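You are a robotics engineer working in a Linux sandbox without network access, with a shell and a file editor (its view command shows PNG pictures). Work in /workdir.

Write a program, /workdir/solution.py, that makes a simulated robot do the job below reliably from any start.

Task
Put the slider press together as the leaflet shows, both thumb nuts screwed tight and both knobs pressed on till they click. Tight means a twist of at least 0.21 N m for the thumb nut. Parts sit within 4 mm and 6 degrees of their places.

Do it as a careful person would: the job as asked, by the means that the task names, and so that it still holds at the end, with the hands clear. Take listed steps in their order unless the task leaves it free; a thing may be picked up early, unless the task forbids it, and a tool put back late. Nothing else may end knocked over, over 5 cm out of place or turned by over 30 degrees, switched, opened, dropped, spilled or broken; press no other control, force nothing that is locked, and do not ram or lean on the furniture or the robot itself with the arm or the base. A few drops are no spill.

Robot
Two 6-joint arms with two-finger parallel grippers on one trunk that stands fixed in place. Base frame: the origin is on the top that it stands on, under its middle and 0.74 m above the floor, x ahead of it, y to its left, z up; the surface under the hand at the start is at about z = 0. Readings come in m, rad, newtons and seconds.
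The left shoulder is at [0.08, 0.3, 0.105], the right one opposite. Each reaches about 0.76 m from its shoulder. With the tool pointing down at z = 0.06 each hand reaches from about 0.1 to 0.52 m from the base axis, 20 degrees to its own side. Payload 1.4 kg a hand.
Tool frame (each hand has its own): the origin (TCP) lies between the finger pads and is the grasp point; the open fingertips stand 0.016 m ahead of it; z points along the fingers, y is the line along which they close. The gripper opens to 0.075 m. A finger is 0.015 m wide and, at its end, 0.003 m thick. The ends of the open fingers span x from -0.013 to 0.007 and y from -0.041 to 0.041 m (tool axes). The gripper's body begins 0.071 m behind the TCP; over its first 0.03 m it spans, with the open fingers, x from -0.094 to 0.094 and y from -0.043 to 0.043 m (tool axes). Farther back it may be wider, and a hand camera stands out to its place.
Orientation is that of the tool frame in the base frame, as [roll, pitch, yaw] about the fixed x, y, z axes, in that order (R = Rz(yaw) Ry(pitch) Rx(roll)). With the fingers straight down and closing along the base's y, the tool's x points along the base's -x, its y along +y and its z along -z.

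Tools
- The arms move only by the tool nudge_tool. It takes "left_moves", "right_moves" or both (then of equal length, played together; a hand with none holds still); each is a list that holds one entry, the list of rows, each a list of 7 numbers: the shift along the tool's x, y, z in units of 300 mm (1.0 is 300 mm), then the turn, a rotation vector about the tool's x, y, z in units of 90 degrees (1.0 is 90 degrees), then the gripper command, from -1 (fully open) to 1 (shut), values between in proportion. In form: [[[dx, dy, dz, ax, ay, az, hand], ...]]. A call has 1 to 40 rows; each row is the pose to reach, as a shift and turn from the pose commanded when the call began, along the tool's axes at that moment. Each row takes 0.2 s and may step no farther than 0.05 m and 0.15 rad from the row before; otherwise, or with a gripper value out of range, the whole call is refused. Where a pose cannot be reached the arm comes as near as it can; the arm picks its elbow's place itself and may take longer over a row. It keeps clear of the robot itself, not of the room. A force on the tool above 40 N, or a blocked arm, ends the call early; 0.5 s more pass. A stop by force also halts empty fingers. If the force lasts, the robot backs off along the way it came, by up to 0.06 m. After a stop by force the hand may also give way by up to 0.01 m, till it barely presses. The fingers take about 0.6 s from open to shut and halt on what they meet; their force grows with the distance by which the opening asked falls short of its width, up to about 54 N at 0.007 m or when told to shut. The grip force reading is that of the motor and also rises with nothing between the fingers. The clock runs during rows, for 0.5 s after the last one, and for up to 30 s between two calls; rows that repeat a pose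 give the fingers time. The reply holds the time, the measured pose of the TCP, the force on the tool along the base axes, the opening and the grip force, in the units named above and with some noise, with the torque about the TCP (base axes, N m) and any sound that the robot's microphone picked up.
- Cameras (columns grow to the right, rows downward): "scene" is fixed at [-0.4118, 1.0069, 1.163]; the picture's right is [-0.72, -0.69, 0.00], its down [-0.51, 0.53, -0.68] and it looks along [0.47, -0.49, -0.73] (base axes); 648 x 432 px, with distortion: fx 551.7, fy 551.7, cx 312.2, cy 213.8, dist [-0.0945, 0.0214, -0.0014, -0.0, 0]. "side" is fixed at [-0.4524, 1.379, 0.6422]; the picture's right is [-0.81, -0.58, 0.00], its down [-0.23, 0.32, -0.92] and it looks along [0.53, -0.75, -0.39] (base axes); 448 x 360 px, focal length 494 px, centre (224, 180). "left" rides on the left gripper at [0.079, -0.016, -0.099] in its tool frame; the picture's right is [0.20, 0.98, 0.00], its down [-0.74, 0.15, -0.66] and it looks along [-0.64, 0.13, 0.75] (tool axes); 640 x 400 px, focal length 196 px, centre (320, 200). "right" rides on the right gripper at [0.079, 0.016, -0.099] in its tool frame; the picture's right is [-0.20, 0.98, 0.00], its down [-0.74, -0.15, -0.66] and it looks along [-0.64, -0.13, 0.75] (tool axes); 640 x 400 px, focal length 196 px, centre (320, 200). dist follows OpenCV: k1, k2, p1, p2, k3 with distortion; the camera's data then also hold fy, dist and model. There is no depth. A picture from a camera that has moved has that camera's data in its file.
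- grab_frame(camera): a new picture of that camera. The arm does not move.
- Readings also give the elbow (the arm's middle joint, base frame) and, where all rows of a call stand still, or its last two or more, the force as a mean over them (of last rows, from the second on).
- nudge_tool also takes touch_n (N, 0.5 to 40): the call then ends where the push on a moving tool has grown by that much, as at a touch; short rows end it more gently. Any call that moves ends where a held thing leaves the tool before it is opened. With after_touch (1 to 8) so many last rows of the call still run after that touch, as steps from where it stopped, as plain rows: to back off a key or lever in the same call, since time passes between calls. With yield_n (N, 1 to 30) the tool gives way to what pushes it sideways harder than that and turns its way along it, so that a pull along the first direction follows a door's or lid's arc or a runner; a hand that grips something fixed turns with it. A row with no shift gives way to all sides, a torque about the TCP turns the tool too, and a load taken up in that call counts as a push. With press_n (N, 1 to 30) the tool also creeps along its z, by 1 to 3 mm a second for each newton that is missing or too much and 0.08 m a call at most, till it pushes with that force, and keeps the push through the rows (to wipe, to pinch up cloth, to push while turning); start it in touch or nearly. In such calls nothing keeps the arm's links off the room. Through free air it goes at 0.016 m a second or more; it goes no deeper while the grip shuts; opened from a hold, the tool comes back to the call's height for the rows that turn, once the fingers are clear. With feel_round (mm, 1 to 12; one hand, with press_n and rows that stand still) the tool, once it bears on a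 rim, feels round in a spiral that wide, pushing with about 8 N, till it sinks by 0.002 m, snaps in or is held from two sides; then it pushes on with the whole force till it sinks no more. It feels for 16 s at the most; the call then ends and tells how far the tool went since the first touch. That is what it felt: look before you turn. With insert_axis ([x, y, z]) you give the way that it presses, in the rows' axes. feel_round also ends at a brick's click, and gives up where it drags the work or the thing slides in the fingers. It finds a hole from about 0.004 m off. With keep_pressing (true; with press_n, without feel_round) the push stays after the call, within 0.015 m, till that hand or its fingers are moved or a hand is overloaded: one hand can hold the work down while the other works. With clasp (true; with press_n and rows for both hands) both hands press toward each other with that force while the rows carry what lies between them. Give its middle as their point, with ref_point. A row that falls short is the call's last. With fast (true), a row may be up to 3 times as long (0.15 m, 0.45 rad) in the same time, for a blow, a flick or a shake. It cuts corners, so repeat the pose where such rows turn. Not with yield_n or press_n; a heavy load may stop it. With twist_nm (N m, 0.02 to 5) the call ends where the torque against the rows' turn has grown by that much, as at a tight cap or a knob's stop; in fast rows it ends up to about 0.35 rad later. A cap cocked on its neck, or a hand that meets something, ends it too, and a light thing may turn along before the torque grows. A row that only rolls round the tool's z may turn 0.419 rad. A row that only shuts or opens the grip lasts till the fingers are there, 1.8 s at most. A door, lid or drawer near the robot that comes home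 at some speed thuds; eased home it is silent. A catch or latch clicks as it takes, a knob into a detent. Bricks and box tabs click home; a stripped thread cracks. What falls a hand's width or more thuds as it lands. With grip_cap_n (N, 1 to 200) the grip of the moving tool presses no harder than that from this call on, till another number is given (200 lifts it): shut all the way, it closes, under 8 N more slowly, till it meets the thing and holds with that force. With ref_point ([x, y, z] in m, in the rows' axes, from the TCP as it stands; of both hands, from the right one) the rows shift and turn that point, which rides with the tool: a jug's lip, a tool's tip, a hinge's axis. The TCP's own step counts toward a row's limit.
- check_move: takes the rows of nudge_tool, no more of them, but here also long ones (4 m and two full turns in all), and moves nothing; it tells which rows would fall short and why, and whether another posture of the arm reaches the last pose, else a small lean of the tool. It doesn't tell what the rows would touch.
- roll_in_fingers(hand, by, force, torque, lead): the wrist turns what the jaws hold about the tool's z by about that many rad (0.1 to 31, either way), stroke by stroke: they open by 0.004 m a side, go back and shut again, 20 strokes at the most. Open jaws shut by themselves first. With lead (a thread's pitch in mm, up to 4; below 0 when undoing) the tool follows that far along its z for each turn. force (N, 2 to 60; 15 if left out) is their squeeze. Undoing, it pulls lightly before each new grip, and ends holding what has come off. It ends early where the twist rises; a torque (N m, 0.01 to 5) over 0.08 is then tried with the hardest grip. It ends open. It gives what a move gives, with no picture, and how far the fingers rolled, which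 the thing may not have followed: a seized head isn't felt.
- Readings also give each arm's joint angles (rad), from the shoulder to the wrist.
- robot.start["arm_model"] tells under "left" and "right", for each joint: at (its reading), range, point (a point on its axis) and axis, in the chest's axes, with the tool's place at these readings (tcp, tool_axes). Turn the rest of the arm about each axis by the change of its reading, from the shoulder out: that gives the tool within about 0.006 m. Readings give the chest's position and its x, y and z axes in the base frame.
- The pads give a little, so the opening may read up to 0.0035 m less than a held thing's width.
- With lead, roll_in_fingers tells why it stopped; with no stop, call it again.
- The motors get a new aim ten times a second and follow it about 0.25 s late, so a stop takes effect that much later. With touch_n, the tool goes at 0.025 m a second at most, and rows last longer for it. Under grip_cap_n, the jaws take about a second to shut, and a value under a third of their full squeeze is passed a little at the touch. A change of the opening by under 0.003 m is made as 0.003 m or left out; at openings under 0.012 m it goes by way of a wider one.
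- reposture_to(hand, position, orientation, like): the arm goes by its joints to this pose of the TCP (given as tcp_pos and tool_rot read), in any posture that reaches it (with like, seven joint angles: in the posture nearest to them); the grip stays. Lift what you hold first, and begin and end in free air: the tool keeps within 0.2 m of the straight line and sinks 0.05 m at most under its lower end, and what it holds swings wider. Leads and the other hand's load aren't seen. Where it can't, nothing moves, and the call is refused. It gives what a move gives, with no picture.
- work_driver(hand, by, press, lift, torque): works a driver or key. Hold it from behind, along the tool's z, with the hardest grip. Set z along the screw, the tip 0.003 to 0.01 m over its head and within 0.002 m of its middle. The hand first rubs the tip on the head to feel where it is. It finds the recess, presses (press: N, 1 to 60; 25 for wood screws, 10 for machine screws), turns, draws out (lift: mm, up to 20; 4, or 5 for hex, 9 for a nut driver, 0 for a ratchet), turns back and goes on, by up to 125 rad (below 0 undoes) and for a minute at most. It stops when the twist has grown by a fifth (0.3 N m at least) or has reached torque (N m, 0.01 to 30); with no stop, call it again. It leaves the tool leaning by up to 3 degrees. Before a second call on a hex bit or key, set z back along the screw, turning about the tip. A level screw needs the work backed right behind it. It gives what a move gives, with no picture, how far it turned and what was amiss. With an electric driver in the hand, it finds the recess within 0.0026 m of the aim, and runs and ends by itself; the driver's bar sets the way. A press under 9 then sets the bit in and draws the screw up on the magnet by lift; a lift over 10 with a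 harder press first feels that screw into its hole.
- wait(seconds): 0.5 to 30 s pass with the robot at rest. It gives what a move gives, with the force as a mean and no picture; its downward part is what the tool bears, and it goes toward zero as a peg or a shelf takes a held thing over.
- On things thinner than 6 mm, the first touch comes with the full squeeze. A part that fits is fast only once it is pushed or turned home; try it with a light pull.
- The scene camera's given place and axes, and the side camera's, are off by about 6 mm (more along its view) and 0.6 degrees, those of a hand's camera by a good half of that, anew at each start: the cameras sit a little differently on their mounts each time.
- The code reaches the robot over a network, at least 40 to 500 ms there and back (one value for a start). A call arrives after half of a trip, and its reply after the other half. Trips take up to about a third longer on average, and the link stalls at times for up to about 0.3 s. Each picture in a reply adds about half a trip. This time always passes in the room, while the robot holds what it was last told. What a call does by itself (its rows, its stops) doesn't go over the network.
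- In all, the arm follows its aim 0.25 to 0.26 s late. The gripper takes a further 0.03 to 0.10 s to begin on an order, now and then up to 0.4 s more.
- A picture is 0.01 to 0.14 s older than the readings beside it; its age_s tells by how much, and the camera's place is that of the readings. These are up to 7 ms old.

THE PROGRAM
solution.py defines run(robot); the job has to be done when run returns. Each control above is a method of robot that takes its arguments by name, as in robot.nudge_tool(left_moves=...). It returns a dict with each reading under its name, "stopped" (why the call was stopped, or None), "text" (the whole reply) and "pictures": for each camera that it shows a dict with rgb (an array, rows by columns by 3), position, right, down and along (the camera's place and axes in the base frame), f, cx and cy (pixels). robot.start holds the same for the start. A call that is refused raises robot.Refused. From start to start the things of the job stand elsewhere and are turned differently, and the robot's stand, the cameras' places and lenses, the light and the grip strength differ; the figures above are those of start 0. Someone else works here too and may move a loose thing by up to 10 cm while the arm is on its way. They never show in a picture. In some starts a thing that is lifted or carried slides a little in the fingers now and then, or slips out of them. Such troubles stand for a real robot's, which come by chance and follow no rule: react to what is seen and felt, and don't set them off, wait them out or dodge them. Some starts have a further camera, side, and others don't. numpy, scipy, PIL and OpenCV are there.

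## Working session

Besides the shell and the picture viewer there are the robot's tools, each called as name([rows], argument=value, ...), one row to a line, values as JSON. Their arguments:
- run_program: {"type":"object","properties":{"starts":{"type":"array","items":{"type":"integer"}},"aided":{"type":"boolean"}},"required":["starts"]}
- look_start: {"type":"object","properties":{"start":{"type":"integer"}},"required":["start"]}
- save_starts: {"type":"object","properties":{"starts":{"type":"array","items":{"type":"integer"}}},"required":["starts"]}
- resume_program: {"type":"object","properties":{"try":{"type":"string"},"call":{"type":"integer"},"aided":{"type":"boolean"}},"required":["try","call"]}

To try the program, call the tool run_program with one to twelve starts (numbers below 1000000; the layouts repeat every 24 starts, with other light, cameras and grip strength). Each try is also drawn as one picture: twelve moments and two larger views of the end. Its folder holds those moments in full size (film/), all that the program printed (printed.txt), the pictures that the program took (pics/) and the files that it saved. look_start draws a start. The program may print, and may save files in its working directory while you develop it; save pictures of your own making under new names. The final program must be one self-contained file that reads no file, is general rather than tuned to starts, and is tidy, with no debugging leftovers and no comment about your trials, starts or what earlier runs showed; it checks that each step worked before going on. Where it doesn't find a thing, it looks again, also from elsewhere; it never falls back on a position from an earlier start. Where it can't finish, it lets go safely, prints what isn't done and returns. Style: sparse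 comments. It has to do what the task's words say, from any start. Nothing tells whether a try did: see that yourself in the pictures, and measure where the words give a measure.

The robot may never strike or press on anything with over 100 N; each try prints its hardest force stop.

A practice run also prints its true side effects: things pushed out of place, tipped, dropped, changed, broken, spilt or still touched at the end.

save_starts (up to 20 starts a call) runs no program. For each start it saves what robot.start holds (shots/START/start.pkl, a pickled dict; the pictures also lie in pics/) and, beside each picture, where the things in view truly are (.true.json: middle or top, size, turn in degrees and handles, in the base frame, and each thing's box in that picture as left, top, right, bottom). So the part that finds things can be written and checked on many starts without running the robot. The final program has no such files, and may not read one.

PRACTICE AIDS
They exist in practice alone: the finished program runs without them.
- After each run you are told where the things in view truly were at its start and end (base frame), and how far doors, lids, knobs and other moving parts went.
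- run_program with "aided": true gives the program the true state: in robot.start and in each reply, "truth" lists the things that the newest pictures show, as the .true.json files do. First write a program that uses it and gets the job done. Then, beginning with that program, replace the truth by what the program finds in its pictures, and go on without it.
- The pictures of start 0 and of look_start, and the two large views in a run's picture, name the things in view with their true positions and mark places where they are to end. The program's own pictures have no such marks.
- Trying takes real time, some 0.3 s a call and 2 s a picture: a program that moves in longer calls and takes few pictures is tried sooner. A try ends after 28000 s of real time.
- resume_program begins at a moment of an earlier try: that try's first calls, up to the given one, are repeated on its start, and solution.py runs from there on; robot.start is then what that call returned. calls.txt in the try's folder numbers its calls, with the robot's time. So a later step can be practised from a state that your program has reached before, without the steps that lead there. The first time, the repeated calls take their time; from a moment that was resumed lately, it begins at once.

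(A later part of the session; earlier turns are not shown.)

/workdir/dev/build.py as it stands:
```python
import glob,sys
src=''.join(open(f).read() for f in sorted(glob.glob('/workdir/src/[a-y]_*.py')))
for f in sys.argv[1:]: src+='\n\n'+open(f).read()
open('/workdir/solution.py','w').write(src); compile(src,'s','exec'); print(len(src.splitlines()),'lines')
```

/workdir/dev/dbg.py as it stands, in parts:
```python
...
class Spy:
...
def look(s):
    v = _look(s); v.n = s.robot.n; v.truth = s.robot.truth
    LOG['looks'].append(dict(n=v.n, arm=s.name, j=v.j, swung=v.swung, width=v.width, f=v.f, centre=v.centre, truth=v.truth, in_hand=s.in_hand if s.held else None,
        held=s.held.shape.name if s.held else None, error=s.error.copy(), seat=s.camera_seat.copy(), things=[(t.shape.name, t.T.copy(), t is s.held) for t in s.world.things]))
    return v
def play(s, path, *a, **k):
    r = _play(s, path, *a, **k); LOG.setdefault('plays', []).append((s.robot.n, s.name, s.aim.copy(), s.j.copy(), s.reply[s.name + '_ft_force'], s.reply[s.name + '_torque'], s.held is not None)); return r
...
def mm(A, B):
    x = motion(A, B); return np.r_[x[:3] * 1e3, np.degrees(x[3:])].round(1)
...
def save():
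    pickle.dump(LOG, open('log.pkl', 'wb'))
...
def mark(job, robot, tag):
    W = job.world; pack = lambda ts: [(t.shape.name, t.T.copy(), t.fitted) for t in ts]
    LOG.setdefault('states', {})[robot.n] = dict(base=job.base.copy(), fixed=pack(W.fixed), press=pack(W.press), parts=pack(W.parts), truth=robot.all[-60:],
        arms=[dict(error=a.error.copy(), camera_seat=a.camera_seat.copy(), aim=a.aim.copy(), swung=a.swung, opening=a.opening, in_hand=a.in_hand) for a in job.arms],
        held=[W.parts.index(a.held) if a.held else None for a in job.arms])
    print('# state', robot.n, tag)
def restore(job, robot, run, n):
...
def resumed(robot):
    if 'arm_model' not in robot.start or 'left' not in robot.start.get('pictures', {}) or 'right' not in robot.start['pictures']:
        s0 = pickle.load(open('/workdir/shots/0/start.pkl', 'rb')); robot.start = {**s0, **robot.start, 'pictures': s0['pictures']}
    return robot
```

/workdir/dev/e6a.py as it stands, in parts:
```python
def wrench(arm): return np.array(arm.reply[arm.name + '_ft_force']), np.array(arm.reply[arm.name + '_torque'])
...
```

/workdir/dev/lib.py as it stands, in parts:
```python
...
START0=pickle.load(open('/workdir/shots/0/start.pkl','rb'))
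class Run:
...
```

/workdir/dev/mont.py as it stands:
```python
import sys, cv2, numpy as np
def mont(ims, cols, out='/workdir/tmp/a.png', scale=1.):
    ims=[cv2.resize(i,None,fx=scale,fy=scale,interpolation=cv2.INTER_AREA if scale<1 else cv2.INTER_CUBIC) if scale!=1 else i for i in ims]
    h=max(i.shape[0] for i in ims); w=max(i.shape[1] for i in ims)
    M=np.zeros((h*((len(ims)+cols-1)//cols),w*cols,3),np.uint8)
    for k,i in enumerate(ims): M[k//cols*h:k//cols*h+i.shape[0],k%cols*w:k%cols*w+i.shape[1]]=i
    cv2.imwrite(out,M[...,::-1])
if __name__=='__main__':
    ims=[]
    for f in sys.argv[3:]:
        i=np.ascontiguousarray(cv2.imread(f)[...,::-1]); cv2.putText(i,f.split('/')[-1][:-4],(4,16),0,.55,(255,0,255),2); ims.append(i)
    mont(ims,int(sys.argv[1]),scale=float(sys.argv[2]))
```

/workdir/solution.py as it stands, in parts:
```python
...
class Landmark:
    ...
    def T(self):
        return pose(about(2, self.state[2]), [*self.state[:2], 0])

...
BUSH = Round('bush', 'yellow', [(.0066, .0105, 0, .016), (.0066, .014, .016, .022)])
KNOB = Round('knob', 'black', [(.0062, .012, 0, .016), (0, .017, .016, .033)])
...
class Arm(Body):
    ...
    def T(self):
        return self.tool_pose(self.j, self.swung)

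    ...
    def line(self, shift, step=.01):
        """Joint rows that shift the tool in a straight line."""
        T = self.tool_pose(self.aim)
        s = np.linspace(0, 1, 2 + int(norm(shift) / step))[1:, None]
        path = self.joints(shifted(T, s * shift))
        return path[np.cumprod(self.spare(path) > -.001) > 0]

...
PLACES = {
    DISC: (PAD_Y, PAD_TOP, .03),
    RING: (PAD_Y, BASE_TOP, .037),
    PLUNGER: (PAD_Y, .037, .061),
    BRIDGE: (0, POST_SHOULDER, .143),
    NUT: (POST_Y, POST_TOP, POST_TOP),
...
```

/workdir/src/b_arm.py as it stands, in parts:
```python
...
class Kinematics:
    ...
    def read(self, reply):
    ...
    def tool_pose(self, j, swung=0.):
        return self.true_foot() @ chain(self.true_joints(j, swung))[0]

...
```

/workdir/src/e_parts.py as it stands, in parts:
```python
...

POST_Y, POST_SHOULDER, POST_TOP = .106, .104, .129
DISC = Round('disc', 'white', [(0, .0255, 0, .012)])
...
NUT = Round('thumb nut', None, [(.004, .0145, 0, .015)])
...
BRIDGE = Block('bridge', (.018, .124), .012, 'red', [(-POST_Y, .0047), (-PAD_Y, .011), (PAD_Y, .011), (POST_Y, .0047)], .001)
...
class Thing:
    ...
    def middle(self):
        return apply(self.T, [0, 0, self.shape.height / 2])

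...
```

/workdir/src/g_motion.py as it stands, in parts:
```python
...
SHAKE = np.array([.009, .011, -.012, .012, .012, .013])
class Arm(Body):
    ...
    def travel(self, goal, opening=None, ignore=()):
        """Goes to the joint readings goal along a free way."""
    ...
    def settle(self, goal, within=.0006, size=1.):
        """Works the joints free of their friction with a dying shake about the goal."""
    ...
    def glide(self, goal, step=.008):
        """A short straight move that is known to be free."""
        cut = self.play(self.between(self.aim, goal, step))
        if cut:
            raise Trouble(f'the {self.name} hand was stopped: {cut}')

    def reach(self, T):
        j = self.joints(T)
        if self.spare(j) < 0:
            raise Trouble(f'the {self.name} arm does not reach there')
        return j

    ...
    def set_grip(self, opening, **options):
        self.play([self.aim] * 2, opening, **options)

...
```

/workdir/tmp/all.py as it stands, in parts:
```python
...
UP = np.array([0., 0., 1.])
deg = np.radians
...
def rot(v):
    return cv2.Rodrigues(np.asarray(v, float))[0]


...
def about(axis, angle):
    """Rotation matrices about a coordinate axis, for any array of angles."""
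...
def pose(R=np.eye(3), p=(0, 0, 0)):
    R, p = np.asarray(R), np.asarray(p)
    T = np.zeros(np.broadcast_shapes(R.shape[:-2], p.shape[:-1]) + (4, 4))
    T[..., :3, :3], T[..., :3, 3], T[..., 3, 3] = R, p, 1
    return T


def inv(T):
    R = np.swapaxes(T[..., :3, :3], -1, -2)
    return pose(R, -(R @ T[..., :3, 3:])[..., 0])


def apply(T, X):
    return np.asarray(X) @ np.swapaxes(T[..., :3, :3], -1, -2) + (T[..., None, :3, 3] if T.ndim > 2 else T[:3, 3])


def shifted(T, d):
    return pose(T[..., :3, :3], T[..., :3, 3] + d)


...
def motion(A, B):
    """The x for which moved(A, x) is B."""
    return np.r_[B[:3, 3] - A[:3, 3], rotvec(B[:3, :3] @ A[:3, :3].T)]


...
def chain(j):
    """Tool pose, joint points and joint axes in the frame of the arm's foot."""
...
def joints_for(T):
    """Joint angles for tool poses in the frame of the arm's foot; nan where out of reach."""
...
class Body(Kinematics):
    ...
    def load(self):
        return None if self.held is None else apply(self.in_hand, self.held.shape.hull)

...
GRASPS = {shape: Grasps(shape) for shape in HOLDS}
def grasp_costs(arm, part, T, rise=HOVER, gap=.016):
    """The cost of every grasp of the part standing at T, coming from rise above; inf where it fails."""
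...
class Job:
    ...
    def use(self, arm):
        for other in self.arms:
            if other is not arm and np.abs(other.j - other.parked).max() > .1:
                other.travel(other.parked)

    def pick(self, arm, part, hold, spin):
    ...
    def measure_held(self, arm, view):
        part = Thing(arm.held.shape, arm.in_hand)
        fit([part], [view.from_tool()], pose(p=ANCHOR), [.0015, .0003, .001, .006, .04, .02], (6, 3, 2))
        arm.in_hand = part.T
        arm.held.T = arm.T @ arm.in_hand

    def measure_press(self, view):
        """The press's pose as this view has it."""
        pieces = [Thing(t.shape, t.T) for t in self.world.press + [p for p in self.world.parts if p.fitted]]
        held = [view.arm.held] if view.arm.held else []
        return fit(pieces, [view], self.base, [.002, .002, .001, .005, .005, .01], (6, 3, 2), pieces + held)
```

```bash
cd /workdir; sed -i 's/POST_Y, POST_SHOULDER, POST_TOP = .106, .104, .129/POST_Y, POST_SHOULDER, POST_TOP = .106, .103, .129/' src/e_parts.py; cat > dev/e8.py <<'E'
def tr(robot, name):
    robot.grab_frame(camera='scene') if not [t for t in robot.truth if t['name'] == name] else 0
    return [(t['centre'], t['yaw'], t['tilt']) for t in robot.truth if t['name'] in (name, 'press base') and t['centre'][2] > .05]
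def run(robot):
    robot = Spy(resumed(robot)); job = Job(robot)
    try:
        restore(job, robot, '014', 238); job.use(None)
        [p for p in job.world.parts if p.shape is BRIDGE][0].T = job.base @ pose(p=[0, 0, .103])
        arm = job.arms[1]; part = max([p for p in job.world.parts if p.shape is NUT], key=lambda p: p.middle[0]); G = GRASPS[NUT]
        local = pose(p=[0, -POST_Y, .115]); a = grasp_costs(arm, part, part.T); b = grasp_costs(arm, part, job.base @ local, .024, .008)
        for h in range(len(b)):
            if np.isfinite(b[h]).any() and G.height[h] < .01: print(round(np.degrees(G.pitch[h])), ''.join('#' if x else '.' for x in np.isfinite(b[h])), a[h].min().round(2))
        h = np.argmax(np.isfinite(b).sum(1) * np.isfinite(a).any(1) - 10 * np.abs(G.pitch) - G.cost * 50); ok = np.isfinite(b[h]); N = len(ok)
        runs = [next(k for k in range(N + 1) if k == N or not ok[(s - k) % N]) for s in range(N)]; s1 = int(np.argmax(runs)); span = deg(10) * (runs[s1] - 1)
        s0 = a[h].argmin(); print('pitch', np.degrees(G.pitch[h]), 'span', np.degrees(span))
        job.pick(arm, part, h, s0); H0 = arm.in_hand; job.measure_held(arm, arm.look()); print(' width', arm.width, 'in hand', mm(H0, arm.in_hand))
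        def goal(B, z, turn=0): return arm.reach(B @ pose(about(2, G.spins[s1] - G.spins[s0] - turn), [0, -POST_Y, z]) @ inv(arm.in_hand))
        j = goal(job.base, .137); arm.travel(j); arm.settle(j)
        v = arm.look(); H0 = arm.in_hand; job.measure_held(arm, v); B = job.measure_press(v)
        print(' n', v.n, 'in hand', mm(H0, arm.in_hand), 'press', mm(job.base, B), 'mine', 1e3 * apply(inv(B), part.middle), tr(robot, 'thumb nut'))
        j = goal(B, .132); arm.glide(j); arm.settle(j, .0004, .7); mark(job, robot, 'above stud')
        def say(tag):
            v = arm.look(); print(tag, v.n, 'mine', 1e3 * apply(inv(B), (arm.T @ arm.in_hand)[:3, 3]), 'w', arm.width, tr(robot, 'thumb nut'), *wrench(arm))
        arm.play([goal(B, z) + .5 * SHAKE * (-1) ** k * (k < 9) for k, z in enumerate(np.linspace(.132, .122, 10))]); say('down')
        turns = np.linspace(0, span, 2 + int(span / .12))
        for i in range(3):
            arm.play([goal(B, .122, t) for t in turns]); say('turned')
            z = apply(inv(B), (arm.T @ arm.in_hand)[:3, 3])[2]; arm.play([goal(B, z, span)])
            arm.held = None; arm.set_grip(.038); say('open')
            arm.play([goal(B, z, t) for t in turns[::-1]]); arm.settle(arm.aim, .001, .6); arm.set_grip(0); say('shut')
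    except Exception: traceback.print_exc(file=__import__('sys').stdout)
    save()
E
python3 dev/build.py dev/dbg.py dev/e6a.py dev/e8.py
```

```text
1287 lines
```

resume_program(try="014_start25", call=238, aided=true)

```text
start 25: the program ran to its end; ended at 661 s after 55 calls; force stops 0; side effects: press nut1 is still touched; picture: runs/015_start25/film.png
truly, at the start (base frame, m): press bridge middle [0.366, 0.378, 0.014], turned -84.0 degrees; forming disc middle [0.452, 0.172, 0.006], turned -125.0 degrees; forming ring middle [0.176, 0.289, 0.029], turned 123.0 degrees; plunger middle [0.256, -0.227, 0.061], turned -78.0 degrees; guide bush middle [0.156, 0.485, 0.019], turned -61.0 degrees; forming disc middle [0.161, 0.413, 0.014], turned -78.0 degrees; forming ring middle [0.451, 0.387, 0.026], turned 12.0 degrees; plunger middle [0.517, -0.185, 0.057], turned -42.0 degrees; guide bush middle [0.342, 0.624, 0.011], turned -125.0 degrees; thumb nut middle [0.049, -0.136, 0.008], turned -83.0 degrees; press knob middle [0.355, -0.098, 0.025], turned 99.0 degrees; thumb nut middle [0.419, -0.077, 0.016], turned 116.0 degrees; press knob middle [0.255, -0.084, 0.025], turned -19.0 degrees; blue board middle [0.351, -0.207, 0.004], turned -91.0 degrees; blue board middle [0.291, 0.404, 0.004], turned -88.0 degrees; press base middle [0.308, 0.1, 0.065], turned -90.0 degrees
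truly, at the end (base frame, m): press bridge middle [0.308, 0.1, 0.109], turned 90.0 degrees; forming disc middle [0.309, 0.142, 0.031], turned -89.0 degrees; forming ring middle [0.308, 0.058, 0.04], turned 101.0 degrees; plunger middle [0.309, 0.058, 0.09], turned -50.0 degrees; guide bush middle [0.156, 0.485, 0.019], turned -61.0 degrees; forming disc middle [0.308, 0.058, 0.031], turned -139.0 degrees; forming ring middle [0.308, 0.142, 0.04], turned -40.0 degrees; plunger middle [0.308, 0.142, 0.09], turned 11.0 degrees; guide bush middle [0.342, 0.624, 0.011], turned -125.0 degrees; thumb nut middle [0.049, -0.136, 0.008], turned -83.0 degrees; press knob middle [0.355, -0.098, 0.025], turned 99.0 degrees; thumb nut middle [0.308, -0.007, 0.129], turned -155.0 degrees; press knob middle [0.255, -0.084, 0.025], turned -19.0 degrees; press base middle [0.308, 0.1, 0.065], turned -90.0 degrees; blue board middle [0.351, -0.207, 0.004], turned -91.0 degrees; leaflet middle [0.609, 0.085, 0.133], turned -91.0 degrees
#.............. inf
-45 .......##..........###.............. inf
-38 ......###..........###.............. inf
-30 .......##..........###.............. 0.58
-22 .......##..........###.............. 0.38
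-15 .......##...........##.............. 0.23
-7 ........#...........#............... 0.14
15 ###.......................########## 0.1
22 ###......................########### 0.23
30 ##.................................# 0.4
38 #................................... inf
45 #................................... inf
53 #................................... inf
60 #................................... inf
68 #................................... inf
pitch 14.999999999999998 span 119.99999999999999
 width 0.029 in hand [-0.4 -0.  -0.3 -0.  -1.8  0. ]
 n 257 in hand [-0.6 -0.  -0.1  0.  -1.2 -0. ] press [ 1.  -0.5  0.4  0.   0.1 -0. ] mine [  -1.4  -104.9   144.63] [([0.307, -0.004, 0.144], -158.0, 2), ([0.308, 0.1, 0.065], -90.0, 0)]
# state 262 above stud
down 264 mine [   0.02 -107.56  123.25] w 0.029 [([0.308, -0.007, 0.13], -158.0, 0), ([0.308, 0.1, 0.065], -90.0, 0)] [1.5 2.6 1.9] [-0.11  0.01 -0.03]
turned 266 mine [  -0.43 -106.64  122.86] w 0.029 [([0.308, -0.007, 0.13], 83.0, 0), ([0.308, 0.1, 0.065], -90.0, 0)] [-8.2 -8.2 -8.2] [ 0.38 -0.17  0.11]
open 269 mine [  -0.65 -106.25  123.06] w 0.038 [([0.308, -0.007, 0.13], 83.0, 0), ([0.308, 0.1, 0.065], -90.0, 0)] [-2.  -2.5 -2.1] [-0.02  0.01  0.06]
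shut 275 mine [  -0.46 -106.22  123.37] w 0.0288 [([0.308, -0.007, 0.13], 83.0, 0), ([0.308, 0.1, 0.065], -90.0, 0)] [-0.2  0.3 -0.3] [ 0.05  0.   -0.03]
turned 277 mine [   0.86 -106.82  122.99] w 0.0288 [([0.308, -0.007, 0.129], -36.0, 0), ([0.308, 0.1, 0.065], -90.0, 0)] [6.1 7.7 4. ] [-0.05  0.05  0.09]
open 280 mine [   0.19 -105.71  122.69] w 0.0377 [([0.308, -0.007, 0.129], -36.0, 0), ([0.308, 0.1, 0.065], -90.0, 0)] [-1.1 -0.6  0.5] [ 0.01 -0.01  0.05]
shut 284 mine [  -0.4  -106.14  122.92] w 0.0288 [([0.308, -0.007, 0.129], -36.0, 0), ([0.308, 0.1, 0.065], -90.0, 0)] [0.1 0.8 0.1] [0.03 0.01 0.  ]
turned 286 mine [   0.69 -106.61  122.41] w 0.0288 [([0.308, -0.007, 0.129], -155.0, 0), ([0.308, 0.1, 0.065], -90.0, 0)] [-2.6 -4.2  0.8] [0.01 0.13 0.09]
open 289 mine [   0.09 -105.99  122.62] w 0.0377 [([0.308, -0.007, 0.129], -155.0, 0), ([0.308, 0.1, 0.065], -90.0, 0)] [-0.5 -0.9 -0.5] [0.01 0.04 0.06]
shut 293 mine [  -0.35 -106.46  122.29] w 0.0288 [([0.308, -0.007, 0.129], -155.0, 0), ([0.308, 0.1, 0.065], -90.0, 0)] [-0.8 -1.2 -0.8] [ 0.08 -0.08 -0.05]
```

```bash
cd /workdir; python3 - <<'E'
s=open('/workdir/dev/e8.py').read()
a=s.index("        job.pick(arm"); b=s.index("    except Exception")
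s=s[:a]+'''        arm.in_hand = inv(G.poses[h, s0]); B = job.base; st = pickle.load(open('/workdir/runs/015_start25/log.pkl', 'rb'))
        arm.in_hand = st['states'][262]['arms'][1]['in_hand']; B = job.base @ inv(job.base); arm.aim = st['plays'][-1][2]; part.T = job.base @ local; robot.n = 293
        N0 = arm.tool_pose(arm.aim) @ arm.in_hand; z = 0; turns = np.linspace(0, span, 2 + int(span / .12))
        def goal(z, t): return arm.reach(shifted(N0, z * UP) @ pose(about(2, -t)) @ inv(arm.in_hand))
        for i in range(24):
            cut = arm.play([goal(z - .00125 * t / 6.28, t) for t in turns], 0, twist_nm=.3); z -= .00125 * span / 6.28
            got = -motion(N0, arm.T @ arm.in_hand)[5]
            print(i, robot.n, 'turn', round(np.degrees(got)), 'z', round(1e3 * (arm.T @ arm.in_hand)[2, 3], 1), *wrench(arm), arm.look().n if i % 3 == 2 or cut else '', tr(robot, 'thumb nut')[0] if i % 3 == 2 or cut else '')
            if cut:
                mark(job, robot, 'seated'); print(arm.reply['text'][-400:])
                for k in range(1, 4):
                    arm.play([goal(z, got + .04 * k)] * 3); arm.look()
                    print('  more', k, round(np.degrees(-motion(N0, arm.T @ arm.in_hand)[5]), 1), 1e3 * (arm.aim - arm.j), *wrench(arm), arm.reply.get('right_mean force'), tr(robot, 'thumb nut')[0])
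                break
            arm.set_grip(.038); arm.play([goal(z, t) for t in turns[::-1]]); arm.set_grip(0)
'''+s[b:]
s=s.replace("; job.use(None)","").replace("            if np.isfinite(b[h]).any() and","            if 0 and")
open('/workdir/dev/e9.py','w').write(s)
E
python3 dev/build.py dev/dbg.py dev/e6a.py dev/e9.py
```

```text
1287 lines
```

resume_program(try="015_start25", call=293, aided=true)

```text
start 25: the program ran to its end; ended at 873 s after 77 calls; force stops 0; side effects: press nut1 is still touched; picture: runs/016_start25/film.png
truly, at the start (base frame, m): press bridge middle [0.366, 0.378, 0.014], turned -84.0 degrees; forming disc middle [0.452, 0.172, 0.006], turned -125.0 degrees; forming ring middle [0.176, 0.289, 0.029], turned 123.0 degrees; plunger middle [0.256, -0.227, 0.061], turned -78.0 degrees; guide bush middle [0.156, 0.485, 0.019], turned -61.0 degrees; forming disc middle [0.161, 0.413, 0.014], turned -78.0 degrees; forming ring middle [0.451, 0.387, 0.026], turned 12.0 degrees; plunger middle [0.517, -0.185, 0.057], turned -42.0 degrees; guide bush middle [0.342, 0.624, 0.011], turned -125.0 degrees; thumb nut middle [0.049, -0.136, 0.008], turned -83.0 degrees; press knob middle [0.355, -0.098, 0.025], turned 99.0 degrees; thumb nut middle [0.419, -0.077, 0.016], turned 116.0 degrees; press knob middle [0.255, -0.084, 0.025], turned -19.0 degrees; blue board middle [0.351, -0.207, 0.004], turned -91.0 degrees; blue board middle [0.291, 0.404, 0.004], turned -88.0 degrees; press base middle [0.308, 0.1, 0.065], turned -90.0 degrees
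truly, at the end (base frame, m): press bridge middle [0.308, 0.1, 0.109], turned 90.0 degrees; forming ring middle [0.308, 0.058, 0.04], turned 101.0 degrees; plunger middle [0.309, 0.058, 0.09], turned -50.0 degrees; guide bush middle [0.156, 0.485, 0.019], turned -61.0 degrees; forming ring middle [0.308, 0.142, 0.04], turned -40.0 degrees; plunger middle [0.308, 0.142, 0.09], turned 11.0 degrees; guide bush middle [0.342, 0.624, 0.011], turned -125.0 degrees; thumb nut middle [0.049, -0.136, 0.008], turned -83.0 degrees; press knob middle [0.355, -0.098, 0.025], turned 99.0 degrees; thumb nut middle [0.308, -0.007, 0.122], turned 67.0 degrees; press knob middle [0.255, -0.084, 0.025], turned -19.0 degrees; press base middle [0.308, 0.1, 0.065], turned -90.0 degrees; blue board middle [0.351, -0.207, 0.004], turned -91.0 degrees; leaflet middle [0.609, 0.085, 0.133], turned -91.0 degrees; blue board middle [0.291, 0.404, 0.004], turned -88.0 degrees
pitch 14.999999999999998 span 119.99999999999999
0 294 turn 120 z 122.0 [-2.7 -3.7  0.4] [0.09 0.08 0.07]  
1 298 turn 119 z 123.3 [7.3 7.4 6.6] [0.06 0.14 0.05]  
2 302 turn 119 z 122.5 [6.2 8.2 6.1] [0.06 0.01 0.05] 303 ([0.308, -0.007, 0.128], -150.0, 0)
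3 307 turn 119 z 122.2 [3.9 5.  3.3] [-0.11  0.02  0.11]  
4 311 turn 119 z 120.7 [-4.3 -5.7  1. ] [0.02 0.05 0.1 ]  
5 315 turn 119 z 121.0 [-3.1 -3.3 -0.4] [ 0.2  -0.12  0.11] 316 ([0.308, -0.007, 0.127], -144.0, 0)
6 320 turn 119 z 120.6 [5.7 6.1 4.4] [ 0.07 -0.03  0.1 ]  
7 324 turn 119 z 120.2 [2.7 3.9 2.9] [-0.05 -0.1   0.12]  
8 328 turn 119 z 119.1 [0.4 0.6 0.2] [-0.12 -0.07  0.12] 329 ([0.308, -0.007, 0.125], -142.0, 0)
9 333 turn 119 z 118.8 [0.6 0.6 0.1] [0.12 0.   0.11]  
10 337 turn 119 z 118.8 [1.5 1.4 2.6] [-0.05  0.09  0.11]  
11 341 turn 119 z 118.4 [-2.5 -1.4  1.2] [-0.2   0.05  0.13] 342 ([0.308, -0.007, 0.124], -141.0, 0)
12 346 turn 119 z 118.0 [-2.4 -2.  -0.1] [ 0.08 -0.05  0.08]  
13 350 turn 119 z 117.1 [-7.5 -6.9 -0.3] [0.06 0.04 0.09]  
14 354 turn 119 z 117.4 [5.7 5.8 4.5] [-0.15  0.07  0.15] 355 ([0.308, -0.007, 0.123], -142.0, 0)
15 359 turn 119 z 116.1 [-0.8 -1.1 -0.5] [-0.22  0.21  0.15]  
   call 363 nudge_tool stopped in row 6 (right hand): the torque grew by the amount asked; the commanded pose is now the measured one {'stopped in row 6 (right hand)': 'the torque grew by the amount asked; the commanded pose is now the measured one'}
16 363 turn 27 z 116.3 [-1.3 -0.5 -0.1] [-0.08  0.16 -0.12] 364 ([0.308, -0.007, 0.123], 70.0, 0)
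# state 364 seated
p_force: 52.7
right_joint angles: [0.843, 0.45, 0.0, 1.223, 1.353, 1.431, -0.595]
right_elbow: [0.1499, -0.199, 0.3431]
right joints allow a turn about the tool's z of: [2.793, -1.396]
chest position: [0.0001, 0.0001, 0.1051]
chest axes: [[1.0, 0.0, 0.0], [0.0, 1.0, 0.0], [0.0, 0.0, 1.0]]
stopped in row 6 (right hand): the torque grew by the amount asked; the commanded pose is now the measured one
  more 1 27.5 [ -0.23   1.25   1.02 -11.07  -1.27 -34.68] [-1.6 -3.4 -1.1] [ 0.11 -0.05  0.24] [-1.78, -2.77, 0.16] ([0.308, -0.007, 0.123], 70.0, 0)
  more 2 28.9 [ -0.94   0.58   1.92 -12.59  -2.97 -50.07] [-1.6 -3.4 -0.7] [-0.08  0.27  0.37] [-0.02, -2.06, 0.43] ([0.308, -0.007, 0.122], 69.0, 0)
  more 3 30.7 [ -1.16  -0.36   3.38 -14.68  -4.74 -58.78] [-0.3 -2.5  0. ] [-0.03  0.25  0.41] [0.75, -1.34, 0.44] ([0.308, -0.007, 0.122], 67.0, 0)
```

```bash
cd /workdir; cat > dev/e10.py <<'E'
def tr(robot, name):
    return [(t['centre'], t['yaw'], t['tilt']) for t in robot.truth if t['name'] in (name, 'press base') and t['centre'][2] > .05]
def run(robot):
    robot = Spy(resumed(robot)); job = Job(robot)
    try:
        restore(job, robot, '016', 364); arm = job.arms[1]; arm.opening = 0; N0 = arm.T @ arm.in_hand
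        for k in range(1, 16):
            cut = arm.play([arm.reach(N0 @ pose(about(2, -.04 * k)) @ inv(arm.in_hand))] * 3); r = arm.reply; arm.look()
            print(k, round(np.degrees(-motion(N0, arm.T @ arm.in_hand)[5]), 1), 1e3 * (arm.aim - arm.j), *wrench(arm), arm.width, tr(robot, 'thumb nut'))
    except Exception: traceback.print_exc(file=__import__('sys').stdout)
    save()
E
python3 dev/build.py dev/dbg.py dev/e6a.py dev/e10.py
```

```text
1266 lines
```

resume_program(try="016_start25", call=364, aided=true)

```text
start 25: the program ran to its end; ended at 897 s after 30 calls; force stops 0; side effects: press nut1 is still touched; picture: runs/017_start25/film.png
truly, at the start (base frame, m): press bridge middle [0.366, 0.378, 0.014], turned -84.0 degrees; forming disc middle [0.452, 0.172, 0.006], turned -125.0 degrees; forming ring middle [0.176, 0.289, 0.029], turned 123.0 degrees; plunger middle [0.256, -0.227, 0.061], turned -78.0 degrees; guide bush middle [0.156, 0.485, 0.019], turned -61.0 degrees; forming disc middle [0.161, 0.413, 0.014], turned -78.0 degrees; forming ring middle [0.451, 0.387, 0.026], turned 12.0 degrees; plunger middle [0.517, -0.185, 0.057], turned -42.0 degrees; guide bush middle [0.342, 0.624, 0.011], turned -125.0 degrees; thumb nut middle [0.049, -0.136, 0.008], turned -83.0 degrees; press knob middle [0.355, -0.098, 0.025], turned 99.0 degrees; thumb nut middle [0.419, -0.077, 0.016], turned 116.0 degrees; press knob middle [0.255, -0.084, 0.025], turned -19.0 degrees; blue board middle [0.351, -0.207, 0.004], turned -91.0 degrees; blue board middle [0.291, 0.404, 0.004], turned -88.0 degrees; press base middle [0.308, 0.1, 0.065], turned -90.0 degrees
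truly, at the end (base frame, m): press bridge middle [0.308, 0.1, 0.109], turned 90.0 degrees; forming ring middle [0.308, 0.058, 0.04], turned 101.0 degrees; plunger middle [0.309, 0.058, 0.09], turned -50.0 degrees; guide bush middle [0.156, 0.485, 0.019], turned -61.0 degrees; forming ring middle [0.308, 0.142, 0.04], turned -40.0 degrees; plunger middle [0.308, 0.142, 0.09], turned 11.0 degrees; guide bush middle [0.342, 0.624, 0.011], turned -125.0 degrees; thumb nut middle [0.049, -0.136, 0.008], turned -83.0 degrees; press knob middle [0.355, -0.098, 0.025], turned 99.0 degrees; thumb nut middle [0.308, -0.007, 0.122], turned 56.0 degrees; press knob middle [0.255, -0.084, 0.025], turned -19.0 degrees; press base middle [0.308, 0.1, 0.065], turned -90.0 degrees; blue board middle [0.351, -0.207, 0.004], turned -91.0 degrees; leaflet middle [0.609, 0.085, 0.133], turned -91.0 degrees; blue board middle [0.291, 0.404, 0.004], turned -88.0 degrees
1 0.3 [ -0.81  -0.54   1.06  -3.46  -4.88 -33.7 ] [1.4 0.5 1.2] [-0.05  0.14  0.24] 0.0283 [([0.308, -0.007, 0.123], 70.0, 0), ([0.308, 0.1, 0.065], -90.0, 0)]
2 1.5 [  0.21  -1.46   2.31  -6.55  -8.83 -53.49] [1.4 1.  1. ] [-0.02  0.08  0.35] 0.0283 [([0.308, -0.007, 0.122], 69.0, 0), ([0.308, 0.1, 0.065], -90.0, 0)]
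3 3.3 [ -1.81  -1.65   2.48  -7.17  -8.99 -59.77] [1.7 0.3 1.4] [0.07 0.36 0.4 ] 0.0283 [([0.308, -0.007, 0.122], 67.0, 0), ([0.308, 0.1, 0.065], -90.0, 0)]
4 5.4 [ -0.91  -2.49   3.42  -7.89  -9.58 -63.39] [2.5 1.5 1. ] [0.06 0.37 0.48] 0.0283 [([0.308, -0.007, 0.122], 65.0, 0), ([0.308, 0.1, 0.065], -90.0, 0)]
5 7.4 [ -0.72  -2.96   4.62  -9.37 -10.55 -69.66] [1.9 0.7 1.9] [-0.14 -0.02  0.57] 0.0283 [([0.308, -0.007, 0.122], 63.0, 0), ([0.308, 0.1, 0.065], -90.0, 0)]
6 9.4 [ -1.98  -3.82   5.53 -10.3  -10.14 -72.65] [ 2.5 -0.2  1.2] [0.13 0.37 0.6 ] 0.0283 [([0.308, -0.007, 0.122], 62.0, 0), ([0.308, 0.1, 0.065], -90.0, 0)]
7 11.3 [ -1.13  -3.41   4.91  -9.03 -12.52 -80.14] [2.5 0.3 1.6] [0.08 0.34 0.63] 0.0283 [([0.308, -0.007, 0.122], 60.0, 0), ([0.308, 0.1, 0.065], -90.0, 0)]
8 13.5 [ -3.02  -4.09   5.92 -10.37  -9.99 -80.85] [ 0.6 -2.5 -0.3] [0.14 0.39 0.65] 0.0285 [([0.308, -0.007, 0.122], 59.0, 0), ([0.308, 0.1, 0.065], -90.0, 0)]
9 15.8 [ -2.03  -3.75   6.08 -10.72 -11.05 -81.41] [6.1 4.7 3.5] [-0.09  0.11  0.74] 0.0285 [([0.308, -0.007, 0.122], 58.0, 0), ([0.308, 0.1, 0.065], -90.0, 0)]
10 18.5 [ -2.25  -5.37   7.07  -9.13  -9.87 -73.42] [ 0.8 -0.5  0.7] [0.06 0.36 0.54] 0.0288 [([0.308, -0.007, 0.122], 58.0, 0), ([0.308, 0.1, 0.065], -90.0, 0)]
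11 21.3 [ -2.47  -5.65   7.87  -7.44  -9.86 -65.31] [2.3 0.3 0.6] [0.05 0.31 0.49] 0.0288 [([0.308, -0.007, 0.122], 57.0, 0), ([0.308, 0.1, 0.065], -90.0, 0)]
12 23.7 [ -2.47  -5.5    7.79  -4.2  -10.47 -61.85] [2.  1.3 1.5] [0.06 0.37 0.44] 0.0288 [([0.308, -0.007, 0.122], 57.0, 0), ([0.308, 0.1, 0.065], -90.0, 0)]
13 26.5 [ -1.35  -4.82   7.58  -1.62  -9.8  -54.94] [2.2 1.2 1.9] [0.06 0.29 0.43] 0.029 [([0.308, -0.007, 0.122], 57.0, 0), ([0.308, 0.1, 0.065], -90.0, 0)]
14 29.2 [ -0.53  -4.26   6.49   0.2  -11.   -48.46] [-0.1 -2.2  0.2] [-0.04 -0.01  0.34] 0.0288 [([0.308, -0.007, 0.122], 56.0, 0), ([0.308, 0.1, 0.065], -90.0, 0)]
15 31.7 [ -0.96  -3.92   5.51   3.3  -10.85 -43.85] [0.7 0.7 1.1] [0.17 0.12 0.32] 0.0288 [([0.308, -0.007, 0.122], 56.0, 0), ([0.308, 0.1, 0.065], -90.0, 0)]
```

```bash
cd /workdir
cat > dev/e11.py <<'E'
def tr(robot, name):
    return [(t['centre'], t['yaw'], t['tilt']) for t in robot.truth if t['name'] in (name, 'press base', 'plunger') and t['centre'][2] > .05]
def bring(job, robot, shape, side, name, depth):
    y, seat, entry = PLACES[shape]; local = pose(p=[0, side * y, seat]); best = (np.inf,)
    for part in job.world.parts:
        if part.shape is shape and not part.fitted:
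            for arm in job.arms:
                a = grasp_costs(arm, part, part.T); b = grasp_costs(arm, part, job.base @ local, entry - seat + .012, .008)
                c = a.min(1) + 2 * b.min(1); h = c.argmin()
                if c[h] < best[0]: best = (c[h], part, arm, h, a[h].argmin(), b[h].argmin())
    _, part, arm, h, s0, s1 = best; G = GRASPS[shape]
    print('==', shape.name, side, arm.name, 'cost', round(best[0], 2), 'pitch', np.degrees(G.pitch[h]), 'h', G.height[h], 'n', robot.n)
    job.pick(arm, part, h, s0); H0 = arm.in_hand; job.measure_held(arm, arm.look()); print(' width', arm.width, 'in hand', mm(H0, arm.in_hand))
    local = local @ pose(about(2, G.spins[s1] - G.spins[s0]))
    def goal(B, z): return arm.reach(shifted(B @ local, (z - seat) * UP) @ inv(arm.in_hand))
    j = goal(job.base, entry + .01); arm.travel(j); arm.settle(j)
    v = arm.look(); H0 = arm.in_hand; job.measure_held(arm, v); B = job.measure_press(v)
    print(' n', v.n, 'in hand', mm(H0, arm.in_hand), 'press', mm(job.base, B), 'mine', 1e3 * apply(inv(B), part.middle), tr(robot, name))
    j = goal(B, entry + .004); arm.glide(j); arm.settle(j, .0005, .7); mark(job, robot, 'above'); z = entry + .004
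    for z1 in depth:
        n = int((z - z1) / .001); arm.play([goal(B, z) + .5 * SHAKE * (-1) ** k * (k < n - 1) for k, z in enumerate(np.linspace(z, z1, n))]); z = z1
        v = arm.look(); print(' down', z1, v.n, 'mine', 1e3 * apply(inv(B), part.T[:3, 3]), tr(robot, name), *wrench(arm))
    arm.play([goal(B, apply(inv(B), part.T[:3, 3])[2])]); arm.set_grip(G.width[h] + .008); arm.held = None; part.T = job.base @ local; part.fitted = True
    arm.play(arm.line(.03 * UP)); v = arm.look(); print(' left n', v.n, tr(robot, name)); mark(job, robot, 'left')
def run(robot):
    robot = Spy(resumed(robot)); job = Job(robot)
    try:
        restore(job, robot, '016', 364); arm = job.arms[1]; arm.set_grip(.038); arm.play(arm.line(.03 * UP))
        bring(job, robot, BUSH, 1, 'guide bush', (.135, .122, .116, .11))
        bring(job, robot, KNOB, 1, 'press knob', (.139, .134, .129, .124, .118, .11))
    except Exception: traceback.print_exc(file=__import__('sys').stdout)
    save()
E
python3 dev/build.py dev/dbg.py dev/e6a.py dev/e11.py
```

```text
1287 lines
```

resume_program(try="016_start25", call=364, aided=true)

```text
start 25: the program ran to its end; ended at 882 s after 5 calls; force stops 0; side effects: none; picture: runs/018_start25/film.png
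truly, at the start (base frame, m): press bridge middle [0.366, 0.378, 0.014], turned -84.0 degrees; forming disc middle [0.452, 0.172, 0.006], turned -125.0 degrees; forming ring middle [0.176, 0.289, 0.029], turned 123.0 degrees; plunger middle [0.256, -0.227, 0.061], turned -78.0 degrees; guide bush middle [0.156, 0.485, 0.019], turned -61.0 degrees; forming disc middle [0.161, 0.413, 0.014], turned -78.0 degrees; forming ring middle [0.451, 0.387, 0.026], turned 12.0 degrees; plunger middle [0.517, -0.185, 0.057], turned -42.0 degrees; guide bush middle [0.342, 0.624, 0.011], turned -125.0 degrees; thumb nut middle [0.049, -0.136, 0.008], turned -83.0 degrees; press knob middle [0.355, -0.098, 0.025], turned 99.0 degrees; thumb nut middle [0.419, -0.077, 0.016], turned 116.0 degrees; press knob middle [0.255, -0.084, 0.025], turned -19.0 degrees; blue board middle [0.351, -0.207, 0.004], turned -91.0 degrees; blue board middle [0.291, 0.404, 0.004], turned -88.0 degrees; press base middle [0.308, 0.1, 0.065], turned -90.0 degrees
truly, at the end (base frame, m): press bridge middle [0.308, 0.1, 0.109], turned 90.0 degrees; forming ring middle [0.308, 0.058, 0.04], turned 101.0 degrees; plunger middle [0.309, 0.058, 0.09], turned -50.0 degrees; guide bush middle [0.156, 0.485, 0.019], turned -61.0 degrees; forming ring middle [0.308, 0.142, 0.04], turned -40.0 degrees; plunger middle [0.308, 0.142, 0.09], turned 11.0 degrees; guide bush middle [0.342, 0.624, 0.011], turned -125.0 degrees; thumb nut middle [0.049, -0.136, 0.008], turned -83.0 degrees; press knob middle [0.355, -0.098, 0.025], turned 99.0 degrees; thumb nut middle [0.308, -0.007, 0.123], turned 70.0 degrees; press knob middle [0.255, -0.084, 0.025], turned -19.0 degrees; blue board middle [0.291, 0.404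, 0.004], turned -88.0 degrees
== bush 1 left cost 0.31 pitch 14.999999999999998 h 0.019 n 366
   call 369 nudge_tool None {'left hand out of reach, approached as far as the arm can': 'row 14 (row 14: joint 1 at its end (1 is at the shoulder); short by 0.028 m and 0.105 rad)'}
Traceback (most recent call last):
  File "solution.py", line 1284, in run
    bring(job, robot, BUSH, 1, 'guide bush', (.135, .122, .116, .11))
    ~~~~~^^^^^^^^^^^^^^^^^^^^^^^^^^^^^^^^^^^^^^^^^^^^^^^^^^^^^^^^^^^^
  File "solution.py", line 1268, in bring
    job.pick(arm, part, h, s0); H0 = arm.in_hand; job.measure_held(arm, arm.look()); print(' width', arm.width, 'in hand', mm(H0, arm.in_hand))
    ~~~~~~~~^^^^^^^^^^^^^^^^^^
  File "solution.py", line 1106, in pick
    arm.travel(hover, min(grasps.width[hold] + .016, OPEN))
    ~~~~~~~~~~^^^^^^^^^^^^^^^^^^^^^^^^^^^^^^^^^^^^^^^^^^^^^
  File "solution.py", line 907, in travel
    raise Trouble(f'the {self.name} arm stopped on its way: {cut}')
<run_path>.Trouble: the left arm stopped on its way: left hand out of reach, approached as far as the arm can
```

```bash
cd /workdir/dev; cat > /tmp/x.py <<'E'
import sys; sys.path.insert(0,'/workdir/dev')
from lib import *
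R=Run('018')
for p in R.L['plays']: print(p[0],p[1],p[2],p[3])
c=R.L['calls'][-1]; print(c[2]['text'][-900:]); rows=np.array(c[1]['left_moves'][0])
j0=[p for p in R.L['plays'] if p[1]=='left']
a=Kinematics(START0,'left'); a.read(R.L['calls'][-2][2]); T0=chain(a.j)[0]
for r in rows: T=T0@pose(rot(r[3:6]*np.pi/2),r[:3]*.3); print(joints_for(T),chain(joints_for(T))[1][4])
print(a.low,a.high)
E
python3 /tmp/x.py
```

```text
365 right [0.84 0.45 1.22 1.35 0.14 0.59] [0.84 0.45 1.22 1.35 0.14 0.6 ]
366 right [0.84 0.48 1.05 1.49 0.14 0.59] [0.84 0.48 1.06 1.49 0.14 0.6 ]
368 right [-1.3  -0.1   1.55  1.    0.    0.  ] [-1.29 -0.09  1.54  1.   -0.   -0.  ]
369 left [ 2.58 -0.67  2.52  0.91 -0.33  0.22] [ 2.58 -0.67  2.52  0.91 -0.33  0.22]
tcp_pos: [-0.0357, 0.4351, 0.0734]
left_tool_rot: [-2.738, 0.304, -0.344]
left_ft_force: [-0.5, 2.0, 1.3]
left_torque: [0.05, 0.0, 0.08]
left_grip_width: 0.0437
left_grip_force: 0.1
left_joint angles: [-2.576, -0.672, 0.0, 2.524, 0.906, 1.243, 0.223]
left_elbow: [0.1819, 0.223, 0.312]
left hand out of reach, approached as far as the arm can: row 14 (row 14: joint 1 at its end (1 is at the shoulder); short by 0.028 m and 0.105 rad)
right_tcp_pos: [0.1582, -0.6368, 0.2438]
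right_tool_rot: [-3.14, 0.689, 1.853]
right_ft_force: [0.8, -1.2, 1.7]
right_torque: [0.01, -0.01, 0.0]
right_grip_width: 0.0384
right_grip_force: 0.1
right_joint angles: [-1.286, -0.091, 0.0, 1.541, 1.002, 1.574, 0.002]
right_elbow: [0.0591, -0.296, 0.3681]
left joints allow a turn about the tool's z of: [0.175, 0.0]
chest position: [0.0001, 0.0001, 0.1051]
chest axes: [[1.0, 0.0, 0.0], [0.0, 1.0, 0.0], [0.0, 0.0, 1.0]]
[ 1.38 -0.15  1.64  0.97 -0.04  0.05] [0.05 0.26 0.39]
[ 1.45 -0.2   1.72  0.95 -0.05  0.1 ] [0.03 0.25 0.38]
[ 1.52 -0.25  1.8   0.93 -0.07  0.14] [0.01 0.24 0.37]
[ 1.6  -0.3   1.88  0.91 -0.09  0.18] [-0.01  0.23  0.36]
[ 1.68 -0.35  1.96  0.9  -0.11  0.22] [-0.02  0.22  0.34]
[ 1.76 -0.4   2.04  0.88 -0.13  0.25] [-0.04  0.21  0.33]
[ 1.85 -0.44  2.11  0.88 -0.15  0.27] [-0.06  0.19  0.32]
[ 1.95 -0.49  2.19  0.87 -0.18  0.29] [-0.07  0.17  0.3 ]
[ 2.06 -0.54  2.26  0.87 -0.21  0.3 ] [-0.08  0.15  0.29]
[ 2.17 -0.58  2.33  0.88 -0.24  0.3 ] [-0.09  0.13  0.28]
[ 2.3  -0.62  2.4   0.89 -0.27  0.28] [-0.1   0.11  0.26]
[ 2.44 -0.65  2.46  0.9  -0.31  0.25] [-0.11  0.09  0.25]
[ 2.59 -0.67  2.52  0.91 -0.34  0.2 ] [-0.12  0.07  0.23]
[ 2.76 -0.68  2.58  0.93 -0.37  0.13] [-0.12  0.05  0.22]
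[ 2.95 -0.67  2.63  0.94 -0.39  0.04] [-0.12  0.02  0.2 ]
[-3.14 -0.63  2.68  0.94 -0.4  -0.07] [-0.12 -0.    0.19]
[-2.93 -0.58  2.71  0.93 -0.39 -0.18] [-0.12 -0.03  0.17]
[-2.73 -0.49  2.74  0.89 -0.37 -0.29] [-0.11 -0.05  0.16]
[-2.53 -0.39  2.75  0.83 -0.34 -0.39] [-0.11 -0.07  0.14]
[-3.02 -1.54  0.03 -1.54 -1.54 -2.06] [2.58 2.06 3.05 1.54 1.54 2.06]
```

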